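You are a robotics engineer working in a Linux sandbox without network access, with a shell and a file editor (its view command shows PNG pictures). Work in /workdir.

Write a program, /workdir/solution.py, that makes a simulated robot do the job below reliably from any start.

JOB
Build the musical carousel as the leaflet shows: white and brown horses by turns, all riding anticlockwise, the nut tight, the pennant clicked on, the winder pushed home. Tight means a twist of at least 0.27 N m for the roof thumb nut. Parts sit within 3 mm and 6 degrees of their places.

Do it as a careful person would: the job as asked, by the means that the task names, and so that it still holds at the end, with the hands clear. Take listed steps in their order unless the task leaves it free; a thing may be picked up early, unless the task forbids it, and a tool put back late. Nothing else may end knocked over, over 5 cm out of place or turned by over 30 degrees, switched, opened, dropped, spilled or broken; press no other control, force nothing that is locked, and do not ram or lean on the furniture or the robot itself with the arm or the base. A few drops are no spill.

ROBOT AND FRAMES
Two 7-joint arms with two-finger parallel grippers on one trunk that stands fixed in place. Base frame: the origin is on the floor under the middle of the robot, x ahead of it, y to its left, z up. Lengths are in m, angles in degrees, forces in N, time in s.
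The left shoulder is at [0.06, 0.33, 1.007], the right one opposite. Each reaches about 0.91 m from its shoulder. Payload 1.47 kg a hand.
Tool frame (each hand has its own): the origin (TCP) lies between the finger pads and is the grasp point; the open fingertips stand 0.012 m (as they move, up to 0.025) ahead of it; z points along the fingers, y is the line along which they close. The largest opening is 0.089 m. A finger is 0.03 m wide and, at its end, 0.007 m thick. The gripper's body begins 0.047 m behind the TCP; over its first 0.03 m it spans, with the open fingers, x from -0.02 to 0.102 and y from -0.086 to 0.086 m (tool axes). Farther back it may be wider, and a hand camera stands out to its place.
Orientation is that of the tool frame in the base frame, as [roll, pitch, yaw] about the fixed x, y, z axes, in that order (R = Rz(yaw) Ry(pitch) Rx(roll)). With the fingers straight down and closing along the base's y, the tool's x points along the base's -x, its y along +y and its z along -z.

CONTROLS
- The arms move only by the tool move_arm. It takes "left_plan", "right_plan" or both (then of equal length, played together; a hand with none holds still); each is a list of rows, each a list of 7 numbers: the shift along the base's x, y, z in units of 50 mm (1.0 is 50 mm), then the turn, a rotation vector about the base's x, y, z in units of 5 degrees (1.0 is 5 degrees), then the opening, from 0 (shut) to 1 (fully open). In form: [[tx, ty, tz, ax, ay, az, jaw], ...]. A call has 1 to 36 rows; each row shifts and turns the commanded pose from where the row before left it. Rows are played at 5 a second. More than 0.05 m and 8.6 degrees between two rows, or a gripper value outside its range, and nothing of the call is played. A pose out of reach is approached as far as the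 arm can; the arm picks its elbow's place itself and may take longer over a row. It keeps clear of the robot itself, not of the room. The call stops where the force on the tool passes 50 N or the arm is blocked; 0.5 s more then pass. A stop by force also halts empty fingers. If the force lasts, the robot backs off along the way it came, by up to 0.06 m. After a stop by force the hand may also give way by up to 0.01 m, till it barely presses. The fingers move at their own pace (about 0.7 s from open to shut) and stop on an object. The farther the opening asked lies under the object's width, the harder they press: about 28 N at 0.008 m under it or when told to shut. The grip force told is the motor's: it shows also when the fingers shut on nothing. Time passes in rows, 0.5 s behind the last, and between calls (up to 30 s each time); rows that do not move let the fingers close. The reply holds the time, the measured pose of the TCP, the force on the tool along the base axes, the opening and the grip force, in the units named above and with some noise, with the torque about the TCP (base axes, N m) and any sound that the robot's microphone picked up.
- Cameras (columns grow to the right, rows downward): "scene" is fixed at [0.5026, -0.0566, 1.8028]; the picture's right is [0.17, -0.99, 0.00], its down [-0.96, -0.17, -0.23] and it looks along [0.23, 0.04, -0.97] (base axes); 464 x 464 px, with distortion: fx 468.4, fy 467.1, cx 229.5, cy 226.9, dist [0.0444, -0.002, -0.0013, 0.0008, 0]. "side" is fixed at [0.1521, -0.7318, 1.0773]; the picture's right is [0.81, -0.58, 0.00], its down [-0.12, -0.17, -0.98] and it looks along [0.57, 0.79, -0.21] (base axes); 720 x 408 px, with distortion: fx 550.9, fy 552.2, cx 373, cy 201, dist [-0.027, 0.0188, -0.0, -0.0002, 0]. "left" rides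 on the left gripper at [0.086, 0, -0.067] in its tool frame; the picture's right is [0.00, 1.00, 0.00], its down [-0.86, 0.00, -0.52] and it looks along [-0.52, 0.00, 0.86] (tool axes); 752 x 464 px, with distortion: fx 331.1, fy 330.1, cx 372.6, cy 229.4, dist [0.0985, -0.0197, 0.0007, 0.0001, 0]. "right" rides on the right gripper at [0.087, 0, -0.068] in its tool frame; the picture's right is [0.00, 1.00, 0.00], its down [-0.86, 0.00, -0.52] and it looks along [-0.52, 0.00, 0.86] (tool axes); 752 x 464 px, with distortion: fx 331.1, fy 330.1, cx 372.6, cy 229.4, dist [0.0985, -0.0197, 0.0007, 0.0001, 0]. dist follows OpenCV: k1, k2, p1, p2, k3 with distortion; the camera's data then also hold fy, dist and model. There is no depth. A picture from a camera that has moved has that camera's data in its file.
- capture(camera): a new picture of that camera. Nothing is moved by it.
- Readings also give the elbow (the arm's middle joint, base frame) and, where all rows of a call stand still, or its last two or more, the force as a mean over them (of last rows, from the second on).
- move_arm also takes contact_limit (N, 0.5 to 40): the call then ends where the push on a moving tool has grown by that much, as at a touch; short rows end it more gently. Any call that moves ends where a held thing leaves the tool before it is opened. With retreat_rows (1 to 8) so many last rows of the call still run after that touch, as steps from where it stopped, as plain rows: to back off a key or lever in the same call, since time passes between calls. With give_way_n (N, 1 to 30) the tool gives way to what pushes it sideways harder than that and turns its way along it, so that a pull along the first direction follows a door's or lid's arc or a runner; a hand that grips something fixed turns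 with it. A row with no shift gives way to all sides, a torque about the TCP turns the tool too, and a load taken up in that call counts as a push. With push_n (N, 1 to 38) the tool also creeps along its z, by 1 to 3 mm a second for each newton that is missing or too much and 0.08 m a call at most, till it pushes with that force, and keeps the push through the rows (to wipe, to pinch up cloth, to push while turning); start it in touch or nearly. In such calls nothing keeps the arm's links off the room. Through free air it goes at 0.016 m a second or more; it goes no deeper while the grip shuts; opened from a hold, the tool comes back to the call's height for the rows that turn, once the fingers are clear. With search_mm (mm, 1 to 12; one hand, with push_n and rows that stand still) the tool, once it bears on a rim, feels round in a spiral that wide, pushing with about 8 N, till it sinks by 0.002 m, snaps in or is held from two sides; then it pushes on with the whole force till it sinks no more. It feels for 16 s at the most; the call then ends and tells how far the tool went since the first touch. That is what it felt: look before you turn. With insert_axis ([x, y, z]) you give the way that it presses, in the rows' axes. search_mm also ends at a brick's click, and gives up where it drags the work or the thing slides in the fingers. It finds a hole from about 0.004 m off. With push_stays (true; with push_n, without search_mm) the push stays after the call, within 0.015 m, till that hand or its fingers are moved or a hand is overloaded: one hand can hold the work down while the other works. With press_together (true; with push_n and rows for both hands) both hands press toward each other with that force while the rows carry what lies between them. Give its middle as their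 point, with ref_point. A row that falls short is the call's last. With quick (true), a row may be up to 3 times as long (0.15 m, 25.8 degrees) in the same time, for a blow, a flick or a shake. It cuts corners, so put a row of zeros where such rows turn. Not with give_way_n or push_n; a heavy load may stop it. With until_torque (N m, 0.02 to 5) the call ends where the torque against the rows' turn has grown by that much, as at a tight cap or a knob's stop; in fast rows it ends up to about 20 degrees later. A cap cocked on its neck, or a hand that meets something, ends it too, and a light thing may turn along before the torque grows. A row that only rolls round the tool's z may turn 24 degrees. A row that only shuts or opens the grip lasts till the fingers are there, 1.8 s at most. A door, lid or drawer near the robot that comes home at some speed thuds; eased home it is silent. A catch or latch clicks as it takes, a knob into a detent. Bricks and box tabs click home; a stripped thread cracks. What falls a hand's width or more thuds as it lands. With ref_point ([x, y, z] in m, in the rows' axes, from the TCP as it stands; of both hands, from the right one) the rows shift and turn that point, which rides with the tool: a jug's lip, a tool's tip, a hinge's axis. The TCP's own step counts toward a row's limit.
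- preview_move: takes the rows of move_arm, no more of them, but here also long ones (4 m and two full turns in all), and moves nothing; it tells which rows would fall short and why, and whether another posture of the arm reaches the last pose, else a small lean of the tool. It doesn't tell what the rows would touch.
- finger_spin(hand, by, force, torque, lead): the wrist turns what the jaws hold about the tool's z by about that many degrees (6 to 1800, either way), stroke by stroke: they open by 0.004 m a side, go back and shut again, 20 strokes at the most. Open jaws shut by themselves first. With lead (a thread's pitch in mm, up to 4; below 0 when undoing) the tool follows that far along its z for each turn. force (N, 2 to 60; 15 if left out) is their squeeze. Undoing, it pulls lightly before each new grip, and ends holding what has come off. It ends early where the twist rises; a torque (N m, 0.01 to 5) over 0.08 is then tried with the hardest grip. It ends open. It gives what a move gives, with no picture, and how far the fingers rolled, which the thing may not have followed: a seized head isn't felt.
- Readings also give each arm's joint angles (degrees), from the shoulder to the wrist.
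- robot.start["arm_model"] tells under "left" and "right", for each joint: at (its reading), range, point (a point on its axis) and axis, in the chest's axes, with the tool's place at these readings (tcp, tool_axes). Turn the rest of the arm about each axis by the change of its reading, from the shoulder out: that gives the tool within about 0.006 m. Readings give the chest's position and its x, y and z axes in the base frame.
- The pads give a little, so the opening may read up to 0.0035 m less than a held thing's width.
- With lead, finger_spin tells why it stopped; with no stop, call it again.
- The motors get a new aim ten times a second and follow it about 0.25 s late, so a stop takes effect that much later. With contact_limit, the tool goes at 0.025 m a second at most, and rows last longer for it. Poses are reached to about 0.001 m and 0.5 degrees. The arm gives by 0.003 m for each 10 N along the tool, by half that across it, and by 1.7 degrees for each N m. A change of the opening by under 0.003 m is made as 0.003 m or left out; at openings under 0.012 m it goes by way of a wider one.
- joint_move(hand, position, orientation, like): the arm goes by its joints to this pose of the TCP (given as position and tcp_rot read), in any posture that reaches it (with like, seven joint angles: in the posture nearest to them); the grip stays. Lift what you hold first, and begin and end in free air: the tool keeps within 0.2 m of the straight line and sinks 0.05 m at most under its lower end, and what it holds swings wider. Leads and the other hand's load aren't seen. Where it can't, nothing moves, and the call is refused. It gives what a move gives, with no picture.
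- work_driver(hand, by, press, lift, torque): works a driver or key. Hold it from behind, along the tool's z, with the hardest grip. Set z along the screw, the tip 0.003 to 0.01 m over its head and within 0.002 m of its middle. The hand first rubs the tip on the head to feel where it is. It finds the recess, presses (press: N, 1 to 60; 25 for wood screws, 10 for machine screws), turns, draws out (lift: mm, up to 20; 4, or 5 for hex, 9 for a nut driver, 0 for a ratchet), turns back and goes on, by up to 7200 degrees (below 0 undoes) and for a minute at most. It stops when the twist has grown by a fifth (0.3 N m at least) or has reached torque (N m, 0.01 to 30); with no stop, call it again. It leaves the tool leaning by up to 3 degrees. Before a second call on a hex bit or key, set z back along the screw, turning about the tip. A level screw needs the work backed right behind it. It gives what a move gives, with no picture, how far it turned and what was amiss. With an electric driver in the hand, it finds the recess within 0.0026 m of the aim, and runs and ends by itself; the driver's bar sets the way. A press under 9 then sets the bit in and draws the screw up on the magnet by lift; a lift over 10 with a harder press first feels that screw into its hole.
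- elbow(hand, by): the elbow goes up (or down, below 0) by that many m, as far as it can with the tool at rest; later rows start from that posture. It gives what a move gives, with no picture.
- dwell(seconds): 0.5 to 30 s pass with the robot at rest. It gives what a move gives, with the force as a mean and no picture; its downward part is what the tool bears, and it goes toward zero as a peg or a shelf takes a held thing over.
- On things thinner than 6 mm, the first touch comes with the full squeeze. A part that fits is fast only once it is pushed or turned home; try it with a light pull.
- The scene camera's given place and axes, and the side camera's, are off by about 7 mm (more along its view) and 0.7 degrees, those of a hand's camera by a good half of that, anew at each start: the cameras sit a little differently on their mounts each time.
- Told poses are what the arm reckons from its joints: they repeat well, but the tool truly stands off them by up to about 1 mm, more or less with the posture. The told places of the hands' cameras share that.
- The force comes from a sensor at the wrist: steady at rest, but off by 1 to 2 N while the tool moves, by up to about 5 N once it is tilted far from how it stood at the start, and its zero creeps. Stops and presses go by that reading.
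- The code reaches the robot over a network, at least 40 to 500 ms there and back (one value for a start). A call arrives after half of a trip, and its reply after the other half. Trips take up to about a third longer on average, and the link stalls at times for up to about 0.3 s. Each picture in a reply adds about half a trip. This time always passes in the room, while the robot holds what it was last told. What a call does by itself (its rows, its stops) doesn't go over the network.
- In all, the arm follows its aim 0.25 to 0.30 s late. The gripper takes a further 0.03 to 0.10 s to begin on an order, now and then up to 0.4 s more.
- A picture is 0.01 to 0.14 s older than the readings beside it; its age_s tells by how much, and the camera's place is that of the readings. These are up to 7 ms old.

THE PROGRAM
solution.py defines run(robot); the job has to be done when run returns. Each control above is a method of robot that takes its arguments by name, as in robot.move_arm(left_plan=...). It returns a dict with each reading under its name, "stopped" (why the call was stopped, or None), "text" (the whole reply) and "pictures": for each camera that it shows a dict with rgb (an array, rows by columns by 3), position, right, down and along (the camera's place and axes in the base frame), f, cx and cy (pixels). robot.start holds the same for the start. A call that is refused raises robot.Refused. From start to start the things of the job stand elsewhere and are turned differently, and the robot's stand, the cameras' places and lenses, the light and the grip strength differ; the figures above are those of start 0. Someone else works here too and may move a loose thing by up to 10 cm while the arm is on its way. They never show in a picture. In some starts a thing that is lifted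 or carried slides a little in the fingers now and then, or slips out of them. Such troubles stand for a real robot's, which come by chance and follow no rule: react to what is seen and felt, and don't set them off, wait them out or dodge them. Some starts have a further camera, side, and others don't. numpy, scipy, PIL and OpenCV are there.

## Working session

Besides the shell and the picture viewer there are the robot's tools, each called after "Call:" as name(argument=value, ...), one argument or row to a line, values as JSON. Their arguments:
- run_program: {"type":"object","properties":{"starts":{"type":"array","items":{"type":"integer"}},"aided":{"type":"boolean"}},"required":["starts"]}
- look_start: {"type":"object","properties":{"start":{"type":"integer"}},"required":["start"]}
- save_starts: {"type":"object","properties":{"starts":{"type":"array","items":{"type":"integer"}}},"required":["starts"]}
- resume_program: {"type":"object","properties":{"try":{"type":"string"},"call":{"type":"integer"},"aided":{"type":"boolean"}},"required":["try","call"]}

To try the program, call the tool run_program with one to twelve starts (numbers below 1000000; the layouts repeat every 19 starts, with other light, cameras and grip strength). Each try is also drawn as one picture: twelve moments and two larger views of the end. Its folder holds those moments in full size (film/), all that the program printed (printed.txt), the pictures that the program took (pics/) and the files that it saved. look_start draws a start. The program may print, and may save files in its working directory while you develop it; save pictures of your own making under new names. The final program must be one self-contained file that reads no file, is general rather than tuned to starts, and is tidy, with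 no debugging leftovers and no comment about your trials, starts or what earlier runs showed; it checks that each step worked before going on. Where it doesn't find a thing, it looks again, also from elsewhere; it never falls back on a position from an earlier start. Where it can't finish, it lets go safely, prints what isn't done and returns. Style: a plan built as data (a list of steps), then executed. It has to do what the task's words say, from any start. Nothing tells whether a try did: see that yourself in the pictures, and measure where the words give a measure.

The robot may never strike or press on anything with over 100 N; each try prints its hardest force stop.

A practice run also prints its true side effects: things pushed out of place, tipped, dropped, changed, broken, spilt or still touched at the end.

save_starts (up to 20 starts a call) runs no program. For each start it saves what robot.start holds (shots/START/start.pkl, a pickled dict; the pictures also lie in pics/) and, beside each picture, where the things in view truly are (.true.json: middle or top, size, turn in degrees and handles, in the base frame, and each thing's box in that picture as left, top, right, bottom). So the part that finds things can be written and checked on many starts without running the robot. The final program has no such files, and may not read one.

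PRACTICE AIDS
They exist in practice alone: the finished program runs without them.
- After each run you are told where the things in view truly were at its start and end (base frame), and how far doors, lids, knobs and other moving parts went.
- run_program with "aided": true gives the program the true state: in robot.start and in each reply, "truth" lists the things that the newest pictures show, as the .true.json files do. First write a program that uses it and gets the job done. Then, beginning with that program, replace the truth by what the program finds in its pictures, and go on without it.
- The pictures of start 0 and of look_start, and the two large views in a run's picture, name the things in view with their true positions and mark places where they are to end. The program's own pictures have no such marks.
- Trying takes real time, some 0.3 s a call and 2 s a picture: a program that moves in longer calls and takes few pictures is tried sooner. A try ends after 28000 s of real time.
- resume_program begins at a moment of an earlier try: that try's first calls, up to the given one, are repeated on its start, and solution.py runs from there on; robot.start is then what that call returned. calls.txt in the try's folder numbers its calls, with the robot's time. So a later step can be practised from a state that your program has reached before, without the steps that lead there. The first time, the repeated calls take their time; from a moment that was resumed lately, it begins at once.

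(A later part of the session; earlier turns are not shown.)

```bash
cd /workdir && ls && wc -l src/*.py && cat src/a_geom.py
```

```text
build.py
col.py
colours.pkl
dev.py
devtail.py
dims.py
dims_src.py
ed.py
exp
fit004.pkl
lg.sh
off.py
old
pics
runs
sh.py
shots
solution.py
src
start0
t2.py
t5.py
t6.py
t7.py
t8.py
tl.py
v
vw.py
  247 src/a_geom.py
   95 src/b_kit.py
  335 src/c_vision.py
  261 src/d_arm.py
  165 src/e_bench.py
   55 src/f_grip.py
   71 src/g_steps.py
   29 src/y_plan.py
 1258 total
"""Builds the musical carousel.

The kit's parts are described as simple solids.  Their poses are found by fitting
the outlines of these solids to the pictures, first on the board, then in the hand
and at last in their places.  PLAN lists the steps; run() carries them out.
"""
from dataclasses import dataclass
from functools import cached_property, lru_cache
from itertools import product

import cv2
import numpy as np
from scipy.ndimage import gaussian_filter1d
from scipy.sparse.csgraph import dijkstra
from scipy.spatial import ConvexHull
from scipy.spatial.transform import Rotation

MM = 0.001
UP = np.array([0.0, 0.0, 1.0])


# ---------------------------------------------------------------- poses (4 x 4)

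def shift(x=0.0, y=0.0, z=0.0):
    pose = np.eye(4)
    pose[:3, 3] = x, y, z
    return pose


def turn(x=0.0, y=0.0, z=0.0):
    """The pose of a rotation vector given in degrees."""
    pose = np.eye(4)
    pose[:3, :3] = cv2.Rodrigues(np.radians([x, y, z]))[0]
    return pose


def inv(pose):
    return np.linalg.inv(pose)


def apply(pose, points):
    return np.asarray(points) @ pose[:3, :3].T + pose[:3, 3]


def rotvec(pose):
    return Rotation.from_matrix(pose[:3, :3]).as_rotvec(degrees=True)


def yaw_of(pose):
    return np.degrees(np.arctan2(pose[1, 0] - pose[0, 1], pose[0, 0] + pose[1, 1]))


def tilt_of(pose):
    return np.degrees(np.arccos(np.clip(pose[2, 2], -1, 1)))


def wrap(angle, period=360.0):
    return (angle + period / 2) % period - period / 2


def norm(vectors):
    return np.linalg.norm(vectors, axis=-1)


def unit(vectors):
    return vectors / np.maximum(norm(vectors), 1e-12)[..., None]


# ---------------------------------------------------------------- solids

(ANY, FELT, WOOD, PINK, CREAM, BLUE, BRASS, RED, WHITE, BROWN, NAVY, STEEL, SILVER, MIRROR,
 HOLE, HIDDEN, STRIPED) = range(17)
STRIPE = np.pi / 6


def along_line(start, end, spacing):
    """Evenly spaced points on a straight edge, and the edge's direction at each."""
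    count = int(np.clip(norm(end - start) / spacing, 1, 80))
    share = (np.arange(count)[:, None] + 0.5) / count
    return start + share * (end - start), np.tile(unit(end - start), (count, 1))


def along_circle(radius, height, spacing):
    count = int(np.clip(2 * np.pi * radius / spacing, 12, 120))
    a = (np.arange(count) + 0.5) * 2 * np.pi / count
    return (np.c_[radius * np.cos(a), radius * np.sin(a), np.full(count, height)],
            np.c_[-np.sin(a), np.cos(a), np.zeros(count)])


class Lathe:
    """A profile of (radius, height, colour up to the next point) in mm, spun about z."""

    def __init__(self, profile, frame=np.eye(4)):
        self.r, self.z = np.array([p[:2] for p in profile], float).T * MM
        self.colours = [p[2] for p in profile[:-1]]
        self.frame, self.back = frame, inv(frame)
        self.centre = apply(frame, [0, 0, (self.z.min() + self.z.max()) / 2])
        self.radius = np.hypot(self.r.max(), np.ptp(self.z) / 2)

    def bands(self):
        return zip(self.r, self.z, self.r[1:], self.z[1:], self.colours)

    def hit(self, eye, rays):
        """Distance and colour of the first surface along each unit ray."""
        (ex, ey, ez), (dx, dy, dz) = apply(self.back, eye), self.back[:3, :3] @ rays.T
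        best, colours = np.full(len(rays), np.inf), np.zeros(len(rays), int)
        with np.errstate(all="ignore"):
            for r0, z0, r1, z1, colour in self.bands():
                if z0 == z1:
                    t = (z0 - ez) / dz
                    r = np.hypot(ex + t * dx, ey + t * dy)
                    found = [(t, (r - r0) * (r - r1) <= 0)]
                else:
                    slope = (r1 - r0) / (z1 - z0)
                    at_eye = r0 + slope * (ez - z0)
                    a = dx * dx + dy * dy - (slope * dz) ** 2
                    b = ex * dx + ey * dy - at_eye * slope * dz
                    root = np.sqrt(b * b - a * (ex * ex + ey * ey - at_eye ** 2))
                    found = [(t, (ez + t * dz - z0) * (ez + t * dz - z1) <= 0)
                             for t in ((-b - root) / a, (-b + root) / a)]
                for t, inside in found:
                    nearer = inside & (t > 0) & (t < best)
                    best[nearer], colours[nearer] = t[nearer], colour
        on = colours == STRIPED
        stripe = np.arctan2(ey + best[on] * dy[on], ex + best[on] * dx[on]) // STRIPE
        colours[on] = np.where(stripe % 2, PINK, CREAM)
        return best, colours

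    def edges(self, eye, spacing):
        """Points and directions on the circles and on the outline seen from the eye."""
        ex, ey, ez = apply(self.back, eye)
        found = [along_circle(r, z, spacing) for r, z in zip(self.r, self.z) if r > 0]
        for r0, z0, r1, z1, colour in self.bands():
            if abs(z1 - z0) < 2.5 * MM:
                continue
            cosine = (r0 + (r1 - r0) / (z1 - z0) * (ez - z0)) / max(np.hypot(ex, ey), 1e-9)
            angles = list(np.arange(12) * STRIPE) if colour == STRIPED else []
            if abs(cosine) < 1:
                angles += [np.arctan2(ey, ex) + side * np.arccos(cosine) for side in (-1, 1)]
            for a in angles:
                out = np.array([np.cos(a), np.sin(a), 0])
                found.append(along_line(r0 * out + z0 * UP, r1 * out + z1 * UP, spacing))
        return [(apply(self.frame, p), d @ self.frame[:3, :3].T) for p, d in found]

    def surface(self, spacing):
        levels = [level for r0, z0, r1, z1, _ in self.bands() for level in
                  np.linspace((r0, z0), (r1, z1), 2 + int(np.hypot(r1 - r0, z1 - z0) / spacing))]
        return apply(self.frame, np.concatenate([along_circle(r, z, spacing)[0] for r, z in levels]))


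class Block:
    """The convex hull of some corners, given in mm."""

    def __init__(self, corners, colour, frame=np.eye(4)):
        self.corners = apply(frame, np.array(corners, float) * MM)
        hull = ConvexHull(self.corners)
        self.planes = np.unique(hull.equations.round(7), axis=0)
        self.lines = [np.delete(hull.simplices[i], k)
                      for i, others in enumerate(hull.neighbors) for k, j in enumerate(others)
                      if i < j and hull.equations[i, :3] @ hull.equations[j, :3] < 0.999]
        self.colour = colour
        self.centre = self.corners.mean(axis=0)
        self.radius = norm(self.corners - self.centre).max()

    def hit(self, eye, rays):
        rate = self.planes[:, :3] @ rays.T + 1e-15
        t = -(self.planes[:, :3] @ eye + self.planes[:, 3])[:, None] / rate
        enter = np.where(rate < 0, t, -np.inf).max(axis=0)
        leave = np.where(rate > 0, t, np.inf).min(axis=0)
        return (np.where((enter < leave) & (enter > 0), enter, np.inf),
                np.full(len(rays), self.colour))

    def edges(self, eye, spacing):
        return [along_line(*self.corners[line], spacing) for line in self.lines]

    def surface(self, spacing):
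        return np.concatenate([self.corners] + [points for points, _ in self.edges(None, spacing)])

    def distance(self, points):
        """How far the nearest of the points lies outside, at least."""
        return (points @ self.planes[:, :3].T + self.planes[:, 3]).max(axis=1).min(initial=1.0)


def box(x, y, z, colour, frame=np.eye(4)):
    return Block([(a, b, c) for a in x for b in y for c in z], colour, frame)


def bevelled(x, y, z, bevel, colour):
    corners = np.array(list(product(x, y, z)), float)
    inward = bevel * np.sign(corners.mean(axis=0) - corners)
    return Block(np.concatenate([corners + inward * face for face in 1 - np.eye(3)]), colour)


def plate(outline, z, colour, frame=np.eye(4)):
    """An outline in x and y, between two heights."""
    return Block([(a, b, c) for a, b in outline for c in z], colour, frame)


def upright(outline, y, colour):
    """An outline in x and z, between two values of y."""
    return Block([(a, b, c) for a, c in outline for b in y], colour)


class Body:
    """Solids that move together.  A body that is attached to a parent moves with it."""

    def __init__(self, name, solids, pose=None, spacing=6 * MM):
        self.name, self.solids, self.spacing = name, solids, spacing
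        self.parent, self.local = None, pose

    @property
    def pose(self):
        return self.parent.pose @ self.local if self.parent else self.local

    @pose.setter
    def pose(self, pose):
        self.local = inv(self.parent.pose) @ pose if self.parent else pose

    def attach(self, parent):
        pose, self.parent = self.pose, parent
        self.pose = pose

    def rides_on(self, thing):
        return self is thing or isinstance(self.parent, Body) and self.parent.rides_on(thing)

    @cached_property
    def surface(self):
        return np.unique(np.concatenate([s.surface(self.spacing) for s in self.solids]).round(4), axis=0)


def cast(bodies, eye, rays):
    """Distance, colour and body number of what each unit ray meets first."""
    best = np.full(len(rays), np.inf)
    colours, owners = np.full(len(rays), ANY), np.full(len(rays), -1)
    for number, body in enumerate(bodies):
        start, local = apply(inv(body.pose), eye), rays @ body.pose[:3, :3]
        toward = np.array([solid.centre for solid in body.solids]) - start
        miss = (toward ** 2).sum(axis=1) - [solid.radius ** 2 for solid in body.solids]
        within = (toward @ local.T) ** 2 > miss[:, None]
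        for index in np.flatnonzero(within.any(axis=1)):
            near = np.flatnonzero(within[index])
            t, colour = body.solids[index].hit(start, local[near])
            nearer = t < best[near]
            near = near[nearer]
            best[near], colours[near], owners[near] = t[nearer], colour[nearer], number
    return best, colours, owners
```

```bash
cd /workdir && cat src/b_kit.py && cat src/d_arm.py
```

```text
# ---------------------------------------------------------------- the kit
# A part's origin is the middle of its foot (the winder's lies on its axis).  The kit's
# frame is the drum's, with x toward the winder's bush.

ALONG_X, ALONG_Y = turn(y=90), turn(x=-90)
FELT_HEIGHT = 0.749
FELT_SIZE = np.array([0.705, 0.315])
SPINDLE_TOP = 211 * MM
SOCKET_RADIUS = 45 * MM

BOARD = [box((-352.5, 352.5), (-157.3, 157.3), (-7, 0), FELT),
         box((-360, 360), (-165, 165), (-7, -0.05), WOOD)]
LEAFLET = [Block([(x, y, z) for x in (left, left + 30)
                  for y, z in ((195, -9), (310, 270), (440, 270), (440, -9))], ANY)
           for left in range(-270, 270, 30)]
HOLDER = [Lathe([(9.4, 0, BROWN), (9.4, 13, BROWN), (3.5, 13, ANY), (0, 12)])]
REST = [box((-17, -9.4), (-5.8, 5.8), (0, 12.1), BROWN), box((6.5, 14.5), (-5.2, 5.2), (0, 12.1), BROWN)]
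DRUM = [Lathe([(0, 0.2, PINK), (69.1, 0.2, PINK), (69.1, 6.6, PINK), (65.6, 10.1, PINK),
               (65.6, 33.6, BRASS), (65.6, 37.4, PINK), (64.4, 40, PINK), (58, 40, PINK),
               (58, 12, PINK), (0, 12)]),
        Lathe([(0, 12, MIRROR), (3, 12, MIRROR), (3, 209.5, MIRROR), (1.5, 211, MIRROR), (0, 211)]),
        Lathe([(0, 52, BRASS), (7.8, 52, BRASS), (7.8, 72, BRASS), (4.4, 72, ANY), (0, 72)],
              shift(z=24 * MM) @ ALONG_X),
        *[box(x, (-23.6, 23.6), (12, 18.7), CREAM) for x in ((10.8, 13.4), (46.6, 49.2))],
        *[box((10.8, 49.2), y, (12, 18.7), CREAM) for y in ((-23.6, -20.8), (20.8, 23.6))]]
MOVEMENT = [bevelled((-15.7, 15.7), (-19.7, 19.7), (0.3, 7.9), 0.6, STEEL),
            bevelled((-8.8, 8.8), (-19.5, -6.1), (6, 25.7), 1.6, STEEL),
            box((-15, -1), (-4, 18), (7, 10.4), STEEL),
            Lathe([(0, -4.8, BRASS), (5.9, -4.8, BRASS), (5.9, 18.9, BRASS), (0, 18.9)],
                  shift(5 * MM, 0, 14.3 * MM) @ ALONG_Y)]
WINDER = [Lathe([(0, -19, BRASS), (2.9, -19, BRASS), (2.9, 6, BRASS), (0, 6)], ALONG_X),
          *[plate([(3.4, 0), (9.3, 12.9 * s), (11.9, 14 * s), (16.3, 13.7 * s), (18.6, 11 * s),
                   (16.7, 0)], (-2.8, 2.8), BRASS) for s in (-1, 1)]]
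COVER = [Lathe([(0, 0.1, CREAM), (65.9, 0.1, CREAM), (65.9, 4, CREAM), (11.8, 4, CREAM),
                (11.8, 15, CREAM), (3.2, 15, HOLE), (0, 15)])]
PLATFORM = [Lathe([(0, 0.1, BLUE), (63.6, 0.1, BRASS), (63.6, 4.2, BRASS), (61.9, 4.2, BLUE),
                   (11.7, 4.2, BLUE), (11.7, 17.9, BLUE), (3.3, 17.9, HOLE), (0, 17.9)]),
            *[Lathe([(0, 4, BRASS), (5.9, 4, BRASS), (5.9, 16.3, BRASS), (2.9, 16.2, HOLE), (0, 16.2)],
                    turn(z=angle) @ shift(SOCKET_RADIUS)) for angle in (0, 90, 180, 270)]]
COLUMN = [Lathe([(0, 0.1, BRASS), (13, 0.1, BRASS), (13, 5.2, MIRROR), (12.3, 5.2, MIRROR),
                 (12.3, 80, BRASS), (13, 80, BRASS), (13, 85.2, SILVER), (12.2, 86.1, SILVER),
                 (3.9, 86.1, ANY), (0, 86.1)])]
ROOF = [Lathe([(0, 0.1, BRASS), (68.3, 0.1, BRASS), (68.3, 2.7, STRIPED), (68.3, 8, STRIPED),
               (11.8, 24.7, PINK), (11.8, 40, PINK), (3.2, 40, HOLE), (0, 40)])]
NUT = [Lathe([(0, 0.1, BRASS), (11.8, 0.1, BRASS), (11.8, 12.5, BRASS), (2.5, 15.8, BRASS),
              (2.5, 23, BRASS), (1.4, 24, BRASS), (0, 24)])]
PENNANT = [Lathe([(0, 0.1, RED), (6.4, 0.1, RED), (6.4, 13, RED), (4.5, 14, RED), (1.1, 14, BRASS),
                  (1.1, 37.6, BRASS), (0, 37.6)]),
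           upright([(1, 25), (1, 36.8), (19.6, 30.9)], (-0.3, 0.3), RED)]


def horse(coat, saddle):
    legs = ([(12, 43), (16, 46), (22.3, 41), (20, 38)],
            [(19.6, 40), (22.3, 41), (20.9, 32.6), (18, 32.6)],
            [(-17, 44), (-13, 44), (-14.2, 36.5), (-17.1, 38.5)],
            [(-14.2, 36.5), (-17.1, 38.5), (-23.3, 33.5), (-21.5, 30.7)])
    return [Lathe([(0, 0, BRASS), (2.45, 0, BRASS), (2.45, 77.7, BRASS), (5.9, 79.7, BRASS),
                   (5.9, 90, BRASS), (2.5, 93.1, BRASS), (2.3, 95.4, BRASS), (0, 95.4)]),
            upright([(-15.8, 56.4), (-19.5, 51), (-16.5, 43.7), (12, 43.1), (16.1, 47), (16.1, 56)],
                    (-5.4, 5.4), coat),
            upright([(7.2, 56), (16.4, 52), (19.9, 70), (16.6, 73.4)], (-5.4, 5.4), coat),
            upright([(16.6, 73.4), (20.4, 71.3), (26.4, 61), (25.5, 58.6), (17.5, 61.9)],
                    (-5.4, 5.4), coat),
            box((-7, 7), (-6.1, 6.1), (48.9, 57.3), saddle),
            upright([(4.1, 58), (8, 58), (16.5, 73), (15.2, 74.8)], (-1.6, 1.6), BRASS),
            upright([(-18, 56), (-18, 52.5), (-24, 51), (-25.7, 54.1)], (-1.7, 1.7), BRASS),
            upright([(-23.1, 53), (-25.8, 53), (-27.2, 42.9), (-24.2, 42.9)], (-1.7, 1.7), BRASS),
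            *[upright(leg, (2.2 * s, 4.8 * s), coat) for leg in legs for s in (-1, 1)]]



class Part(Body):
    """A part that looks the same every `period` degrees (0: round) and may lie in the given ways."""

    def __init__(self, name, solids, period=360, lies=(np.eye(4),), stand=None):
        super().__init__(name, solids)
        self.period, self.lies, self.stand = period, lies, stand

    def standing_free(self, off=5.0):
        """Its freedom in a fit while it rests on something level, some `off` mm from where it is thought."""
        level = inv(self.pose) @ shift(*self.pose[:3, 3])
        lean, swivel = bool(self.stand), bool(self.period or tilt_of(self.pose) > 10)
        return Free(self, (off, off, 0.5), off * np.array([0.4 * lean, 0.4 * lean, 2 * swivel]), level)


def kit():
    """The parts by name, the easiest to see first."""
    parts = [Part("drum", DRUM), Part("cover", COVER, 0), Part("platform", PLATFORM, 90),
             Part("roof", ROOF, 60), Part("column", COLUMN, 0), Part("movement", MOVEMENT),
             *[Part(f"{which} white horse", horse(WHITE, RED), stand=HOLDER) for which in ("first", "second")],
             *[Part(f"{which} brown horse", horse(BROWN, NAVY), stand=HOLDER) for which in ("first", "second")],
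             Part("winder", WINDER, lies=[shift(z=15 * MM)], stand=REST),
             Part("nut", NUT, 0), Part("pennant", PENNANT)]
    return {part.name: part for part in parts}

# ---------------------------------------------------------------- the arms

WIDEST = 89 * MM
STILL = [0] * 6
HAND_CAMERA = shift(0.0865, 0, -0.068) @ turn(z=90) @ turn(x=-31.13)


class Trouble(Exception):
    """A step didn't go as it should."""


def leaning(heading, tilt):
    """The tool turned so that its fingers point down and by `tilt` toward `heading`.

    The hand's camera looks toward `heading`, 31 degrees higher than the fingers.
    """
    return turn(z=heading) @ turn(y=180 - tilt)


def heading_of(pose):
    return yaw_of(pose @ turn(y=180))


def looking_at(point, heading, tilt, distance):
    """The tool's pose that has the point in the middle of the hand camera's picture."""
    return shift(*point) @ leaning(heading, tilt) @ shift(*-apply(HAND_CAMERA, distance * UP))


def fingertips(opening):
    """How far the fingertips stand ahead of the TCP: the fingers swing on 55 mm links."""
    return np.sqrt(0.055 ** 2 - (0.0355 - (WIDEST - opening) / 2) ** 2) - 0.030


def slabs(*levels):
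    return Block([(x, y, z) for xs, ys, z in levels for x in xs for y in ys], HIDDEN)


@lru_cache(maxsize=None)
def gripper_solids(opening_mm):
    """The fingers, their links, the body with the box on its back, the camera and its stalk."""
    half, tip = opening_mm / 2, fingertips(opening_mm * MM) / MM
    solids = []
    for s in (-1, 1):
        solids += [slabs(((-15, 15), (s * half, s * (half + 7.5)), tip),
                         ((-15, 15), (s * half, s * (half + 16)), tip - 40)),
                   slabs(((-16, 16), (s * half, s * (half + 20)), tip - 38),
                         ((-16, 16), (s * 14, s * (60 + 0.6 * half)), -42),
                         ((-16, 16), (s * 14, s * (60 + 0.6 * half)), -70))]
    return solids + [slabs(((-20, 29), (-53, 53), -47), ((-38, 38), (-48, 48), -155)),
                     slabs(((-40, 40), (-52, 40), -155), ((-40, 40), (-52, 40), -230)),
                     box((-58, -30), (-35, 35), (-122, -84), HIDDEN),
                     upright([(71, -86), (98, -69), (109, -90), (83, -107)], (-14, 14), HIDDEN),
                     upright([(34, -131), (34, -119), (76, -93), (82, -101)], (-6, 6), HIDDEN)]


def headroom(pose, opening):
    """How far the gripper stays above the felt."""
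    return min(apply(pose, solid.corners)[:, 2].min() for solid in gripper_solids(round(opening / MM))) - FELT_HEIGHT


def envelope(part):
    directions = unit(np.array(np.meshgrid(*[np.arange(-2, 3)] * 3)).reshape(3, -1).T)
    return Block(part.surface[np.unique((part.surface @ directions.T).argmax(axis=0))] / MM, ANY, part.local)


def strain(joints):
    """From 0 to 1 as the elbow or the wrist nears the end of its easy range."""
    return np.abs((joints[3:] - [98, 0, 86, 0]) / [62, 120, 64, 165]).max()


class Chain:
    """An arm's joints, to tell which poses it reaches at ease with the elbow up."""

    def __init__(self, start, side):
        model = start["arm_model"][side]
        chest = shift(*start["chest position"])
        chest[:3, :3] = np.array(start["chest axes"]).T
        self.at = np.array(model["at"])
        self.points = apply(chest, model["point"])
        self.axes = unit(np.array(model["axis"]) @ chest[:3, :3].T)
        self.tool = chest @ shift(*model["tcp"])
        self.tool[:3, :3] = chest[:3, :3] @ np.array(model["tool_axes"]).T

    def forward(self, joints):
        turns = Rotation.from_rotvec(self.axes * np.radians(joints - self.at)[:, None]).as_matrix()
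        pose, points, axes = np.eye(4), [], []
        for point, axis, rotation in zip(self.points, self.axes, turns):
            points.append(apply(pose, point))
            axes.append(pose[:3, :3] @ axis)
            joint = shift(*(point - rotation @ point))
            joint[:3, :3] = rotation
            pose = pose @ joint
        return pose @ self.tool, np.array(points), np.array(axes)

    def bearing(self, pose):
        """The direction from the shoulder to the wrist."""
        x, y, _ = apply(pose, -0.247 * UP) - self.points[0]
        return np.degrees(np.arctan2(y, x))

    def wound(self, pose):
        """The tool's heading, counted so that it never passes the last joint's stop."""
        return self.bearing(pose) + wrap(heading_of(pose) - self.bearing(pose) - 180)

    def posture(self, pose, seed=None):
        """Joint angles for the pose, or None where the arm would be stretched or cramped."""
        sense, bearing = np.sign(self.axes[0, 2]), self.bearing(pose)
        joints = np.array([sense * bearing, 30, 0, 85, 0, 65, sense * (bearing - self.wound(pose))]
                          if seed is None else seed, float)
        for _ in range(20):
            now, points, axes = self.forward(joints)
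            error = np.r_[pose[:3, 3] - now[:3, 3], 0.3 * np.radians(rotvec(pose @ inv(now)))]
            if norm(error) < 0.5 * MM:
                return joints if strain(joints) < 1 else None
            effect = np.r_[np.cross(axes, now[:3, 3] - points).T, 0.3 * axes.T] * [1, 1, 0, 1, 1, 1, 1]
            step = effect.T @ np.linalg.solve(effect @ effect.T + 1e-4 * np.eye(6), error)
            joints += np.degrees(step) * min(1, 0.4 / np.abs(step).max())
        return None


class Hand:
    """One arm with its gripper and camera.  `error` is how the tool was last seen off its told pose."""

    def __init__(self, robot, side):
        self.robot, self.side = robot, side
        self.chain, self.camera = Chain(robot.start, side), Camera()
        self.outward = 1 if side == "left" else -1
        self.rest = shift(0.5, 0.48 * self.outward, 1.03) @ leaning(-120 * self.outward, 0)
        self.error, self.held = np.eye(4), None
        self.take_in(robot.start)
        self.opening = self.width

    def read(self, name):
        return np.array(self.reply[f"{self.side}_{name}"], float)

    def take_in(self, reply):
        self.reply = reply
        self.told, self.width = shift(*self.read("position")), float(self.read("width"))
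        self.told[:3, :3] = Rotation.from_euler("xyz", self.read("tcp_rot"), degrees=True).as_matrix()

    @property
    def pose(self):
        return self.error @ self.told

    @property
    def gripper(self):
        return Body("gripper", gripper_solids(round(self.width / MM)), self.pose)

    @property
    def load(self):
        """A block round what the hand holds, in the tool's frame."""
        return envelope(self.held) if self.held else None

    def bringing(self, pose):
        """The tool's pose that has the held part at this pose."""
        return pose @ inv(self.held.local)

    def play(self, rows, **options):
        """Plays the rows; tells why they were cut short, or None."""
        jaw = float(np.clip(self.opening / WIDEST, 0, 1))
        for first in range(0, len(rows), 36):
            plan = [[float(value) for value in row] + [jaw] for row in rows[first:first + 36]]
            self.take_in(self.robot.move_arm(**{f"{self.side}_plan": plan}, **options))
            if self.reply["stopped"]:
                return self.reply["stopped"]
        return None

    def move(self, *goals, pace=0.045, spin=8.5, pause=0, **options):
        """Goes straight from goal to goal, in rows of `pace` m and `spin` degrees at most."""
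        rows = []
        for start, goal in zip((self.pose, *goals), goals):
            move, twist = goal[:3, 3] - start[:3, 3], rotvec(goal @ inv(start))
            count = int(max(norm(move) / pace, norm(twist) / spin)) + 1
            rows += [[*move / count / 0.05, *twist / count / 5]] * count
        return self.play(rows + [STILL] * pause, **options)

    def settle(self, goal):
        """Goes to a nearby pose as exactly as the arm's steps allow."""
        for _ in range(4):
            if (np.abs(goal[:3, 3] - self.pose[:3, 3]).max() < 0.55 * MM
                    and np.abs(rotvec(goal @ inv(self.pose))).max() < 0.35):
                break
            self.move(goal, pace=0.015, pause=1)

    def jaws(self, opening):
        self.opening = opening
        self.play([STILL] * 2)

    def swing(self, goal):
        """Goes to a pose in free air by the joints, which also sets the elbow upright."""
        angles = Rotation.from_matrix(goal[:3, :3]).as_euler("xyz", degrees=True)
        self.take_in(self.robot.joint_move(hand=self.side, position=goal[:3, 3].tolist(),
                                           orientation=angles.tolist(),
                                           like=self.chain.posture(goal).tolist()))

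    def look(self):
        picture = self.robot.capture(camera=self.side)["pictures"][self.side]
        fingers = Body("fingers", gripper_solids(round(self.width / MM))[:5], self.told)
        return View(picture, self.camera, [fingers], self.told @ HAND_CAMERA)

    def clearance(self, pose, opening, points, joints=None, load=None):
        """The least distance of the gripper, its load and the forearm from the points, up to 0.05 m."""
        solids = gripper_solids(round(opening / MM)) + ([load] if load else [])
        local = apply(inv(pose), points[((points - apply(pose, -0.07 * UP)) ** 2).sum(axis=1) < 0.24 ** 2])
        least = 0.05
        for solid in solids:
            near = local[((local - solid.centre) ** 2).sum(axis=1) < (solid.radius + least) ** 2]
            least = min(least, solid.distance(near))
        if joints is not None:
            elbow, _, wrist, flange = self.chain.forward(joints)[1][3:]
            arm = np.r_[np.linspace(elbow, wrist, 8), [flange]]
            high = points[points[:, 2] > arm[:, 2].min() - 0.12][::3]
            least = min(least, norm(high[:, None] - arm).min(initial=1.0) - 0.07)
        return least

    def between(self, start, goal, pace=0.03):
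        """Poses on the straight way, turning the way round that the wrist allows."""
        swing = self.chain.wound(goal) - self.chain.wound(start)
        lean = rotvec(inv(turn(z=swing) @ start) @ goal)
        move = goal[:3, 3] - start[:3, 3]
        count = int(np.ceil(max(norm(move) / pace, (abs(swing) + norm(lean)) / 7.9) - 1e-6))
        upright_start = shift(*-start[:3, 3]) @ start
        return [shift(*(start[:3, 3] + share * move)) @ turn(z=share * swing) @ upright_start
                @ turn(*share * lean) for share in np.arange(1, count + 1) / max(count, 1)]

    def route(self, goal, points):
        """The shortest way to the goal over some stops in free air that keeps clear of the points, or None."""
        start, load = self.pose, self.load
        margins = [min(0.02, self.clearance(end, self.opening, points, load=load) - 2 * MM) for end in (start, goal)]

        def passable(poses):
            joints = None
            for pose in poses:
                margin = min(0.02, *[least + 0.15 * max(0, norm(pose[:3, 3] - end[:3, 3]) - 0.04)
                                     for least, end in zip(margins, (start, goal))])
                joints = self.chain.posture(pose, joints)
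                if joints is None or self.clearance(pose, self.opening, points, joints, load) < margin:
                    return False
            return True

        stops = []
        for end in (start, goal):
            places = [end[:3, 3] + rise * way for rise in (0.04, 0.09, 0.15, 0.22) for way in (UP, -end[:3, 2])]
            places += product((0.54, 0.62), self.outward * np.array([-0.1, 0.05, 0.2, 0.35]), (0.9, 1.0, 1.08))
            stops += [shift(*(place - end[:3, 3])) @ end for place in places]
        stops = [start, goal] + [stop for stop in stops if passable([stop])]
        spots = np.array([[*stop[:3, 3], self.chain.wound(stop) / 300] for stop in stops])
        lengths, legs = norm(spots[:, None] - spots) + 0.03, {}
        for _ in range(400):
            before, path = dijkstra(lengths, indices=0, return_predecessors=True)[1], [1]
            while path[0] > 0:
                path.insert(0, before[path[0]])
            if path[0] < 0:
                break
            for a, b in zip(path, path[1:]):
                if (a, b) not in legs:
                    legs[a, b] = passable(self.between(stops[a], stops[b], 0.012))
                    lengths[a, b] *= legs[a, b]
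            if all(legs[leg] for leg in zip(path, path[1:])):
                return [pose for a, b in zip(path, path[1:]) for pose in self.between(stops[a], stops[b]) + [stops[b]]]
        return None
```

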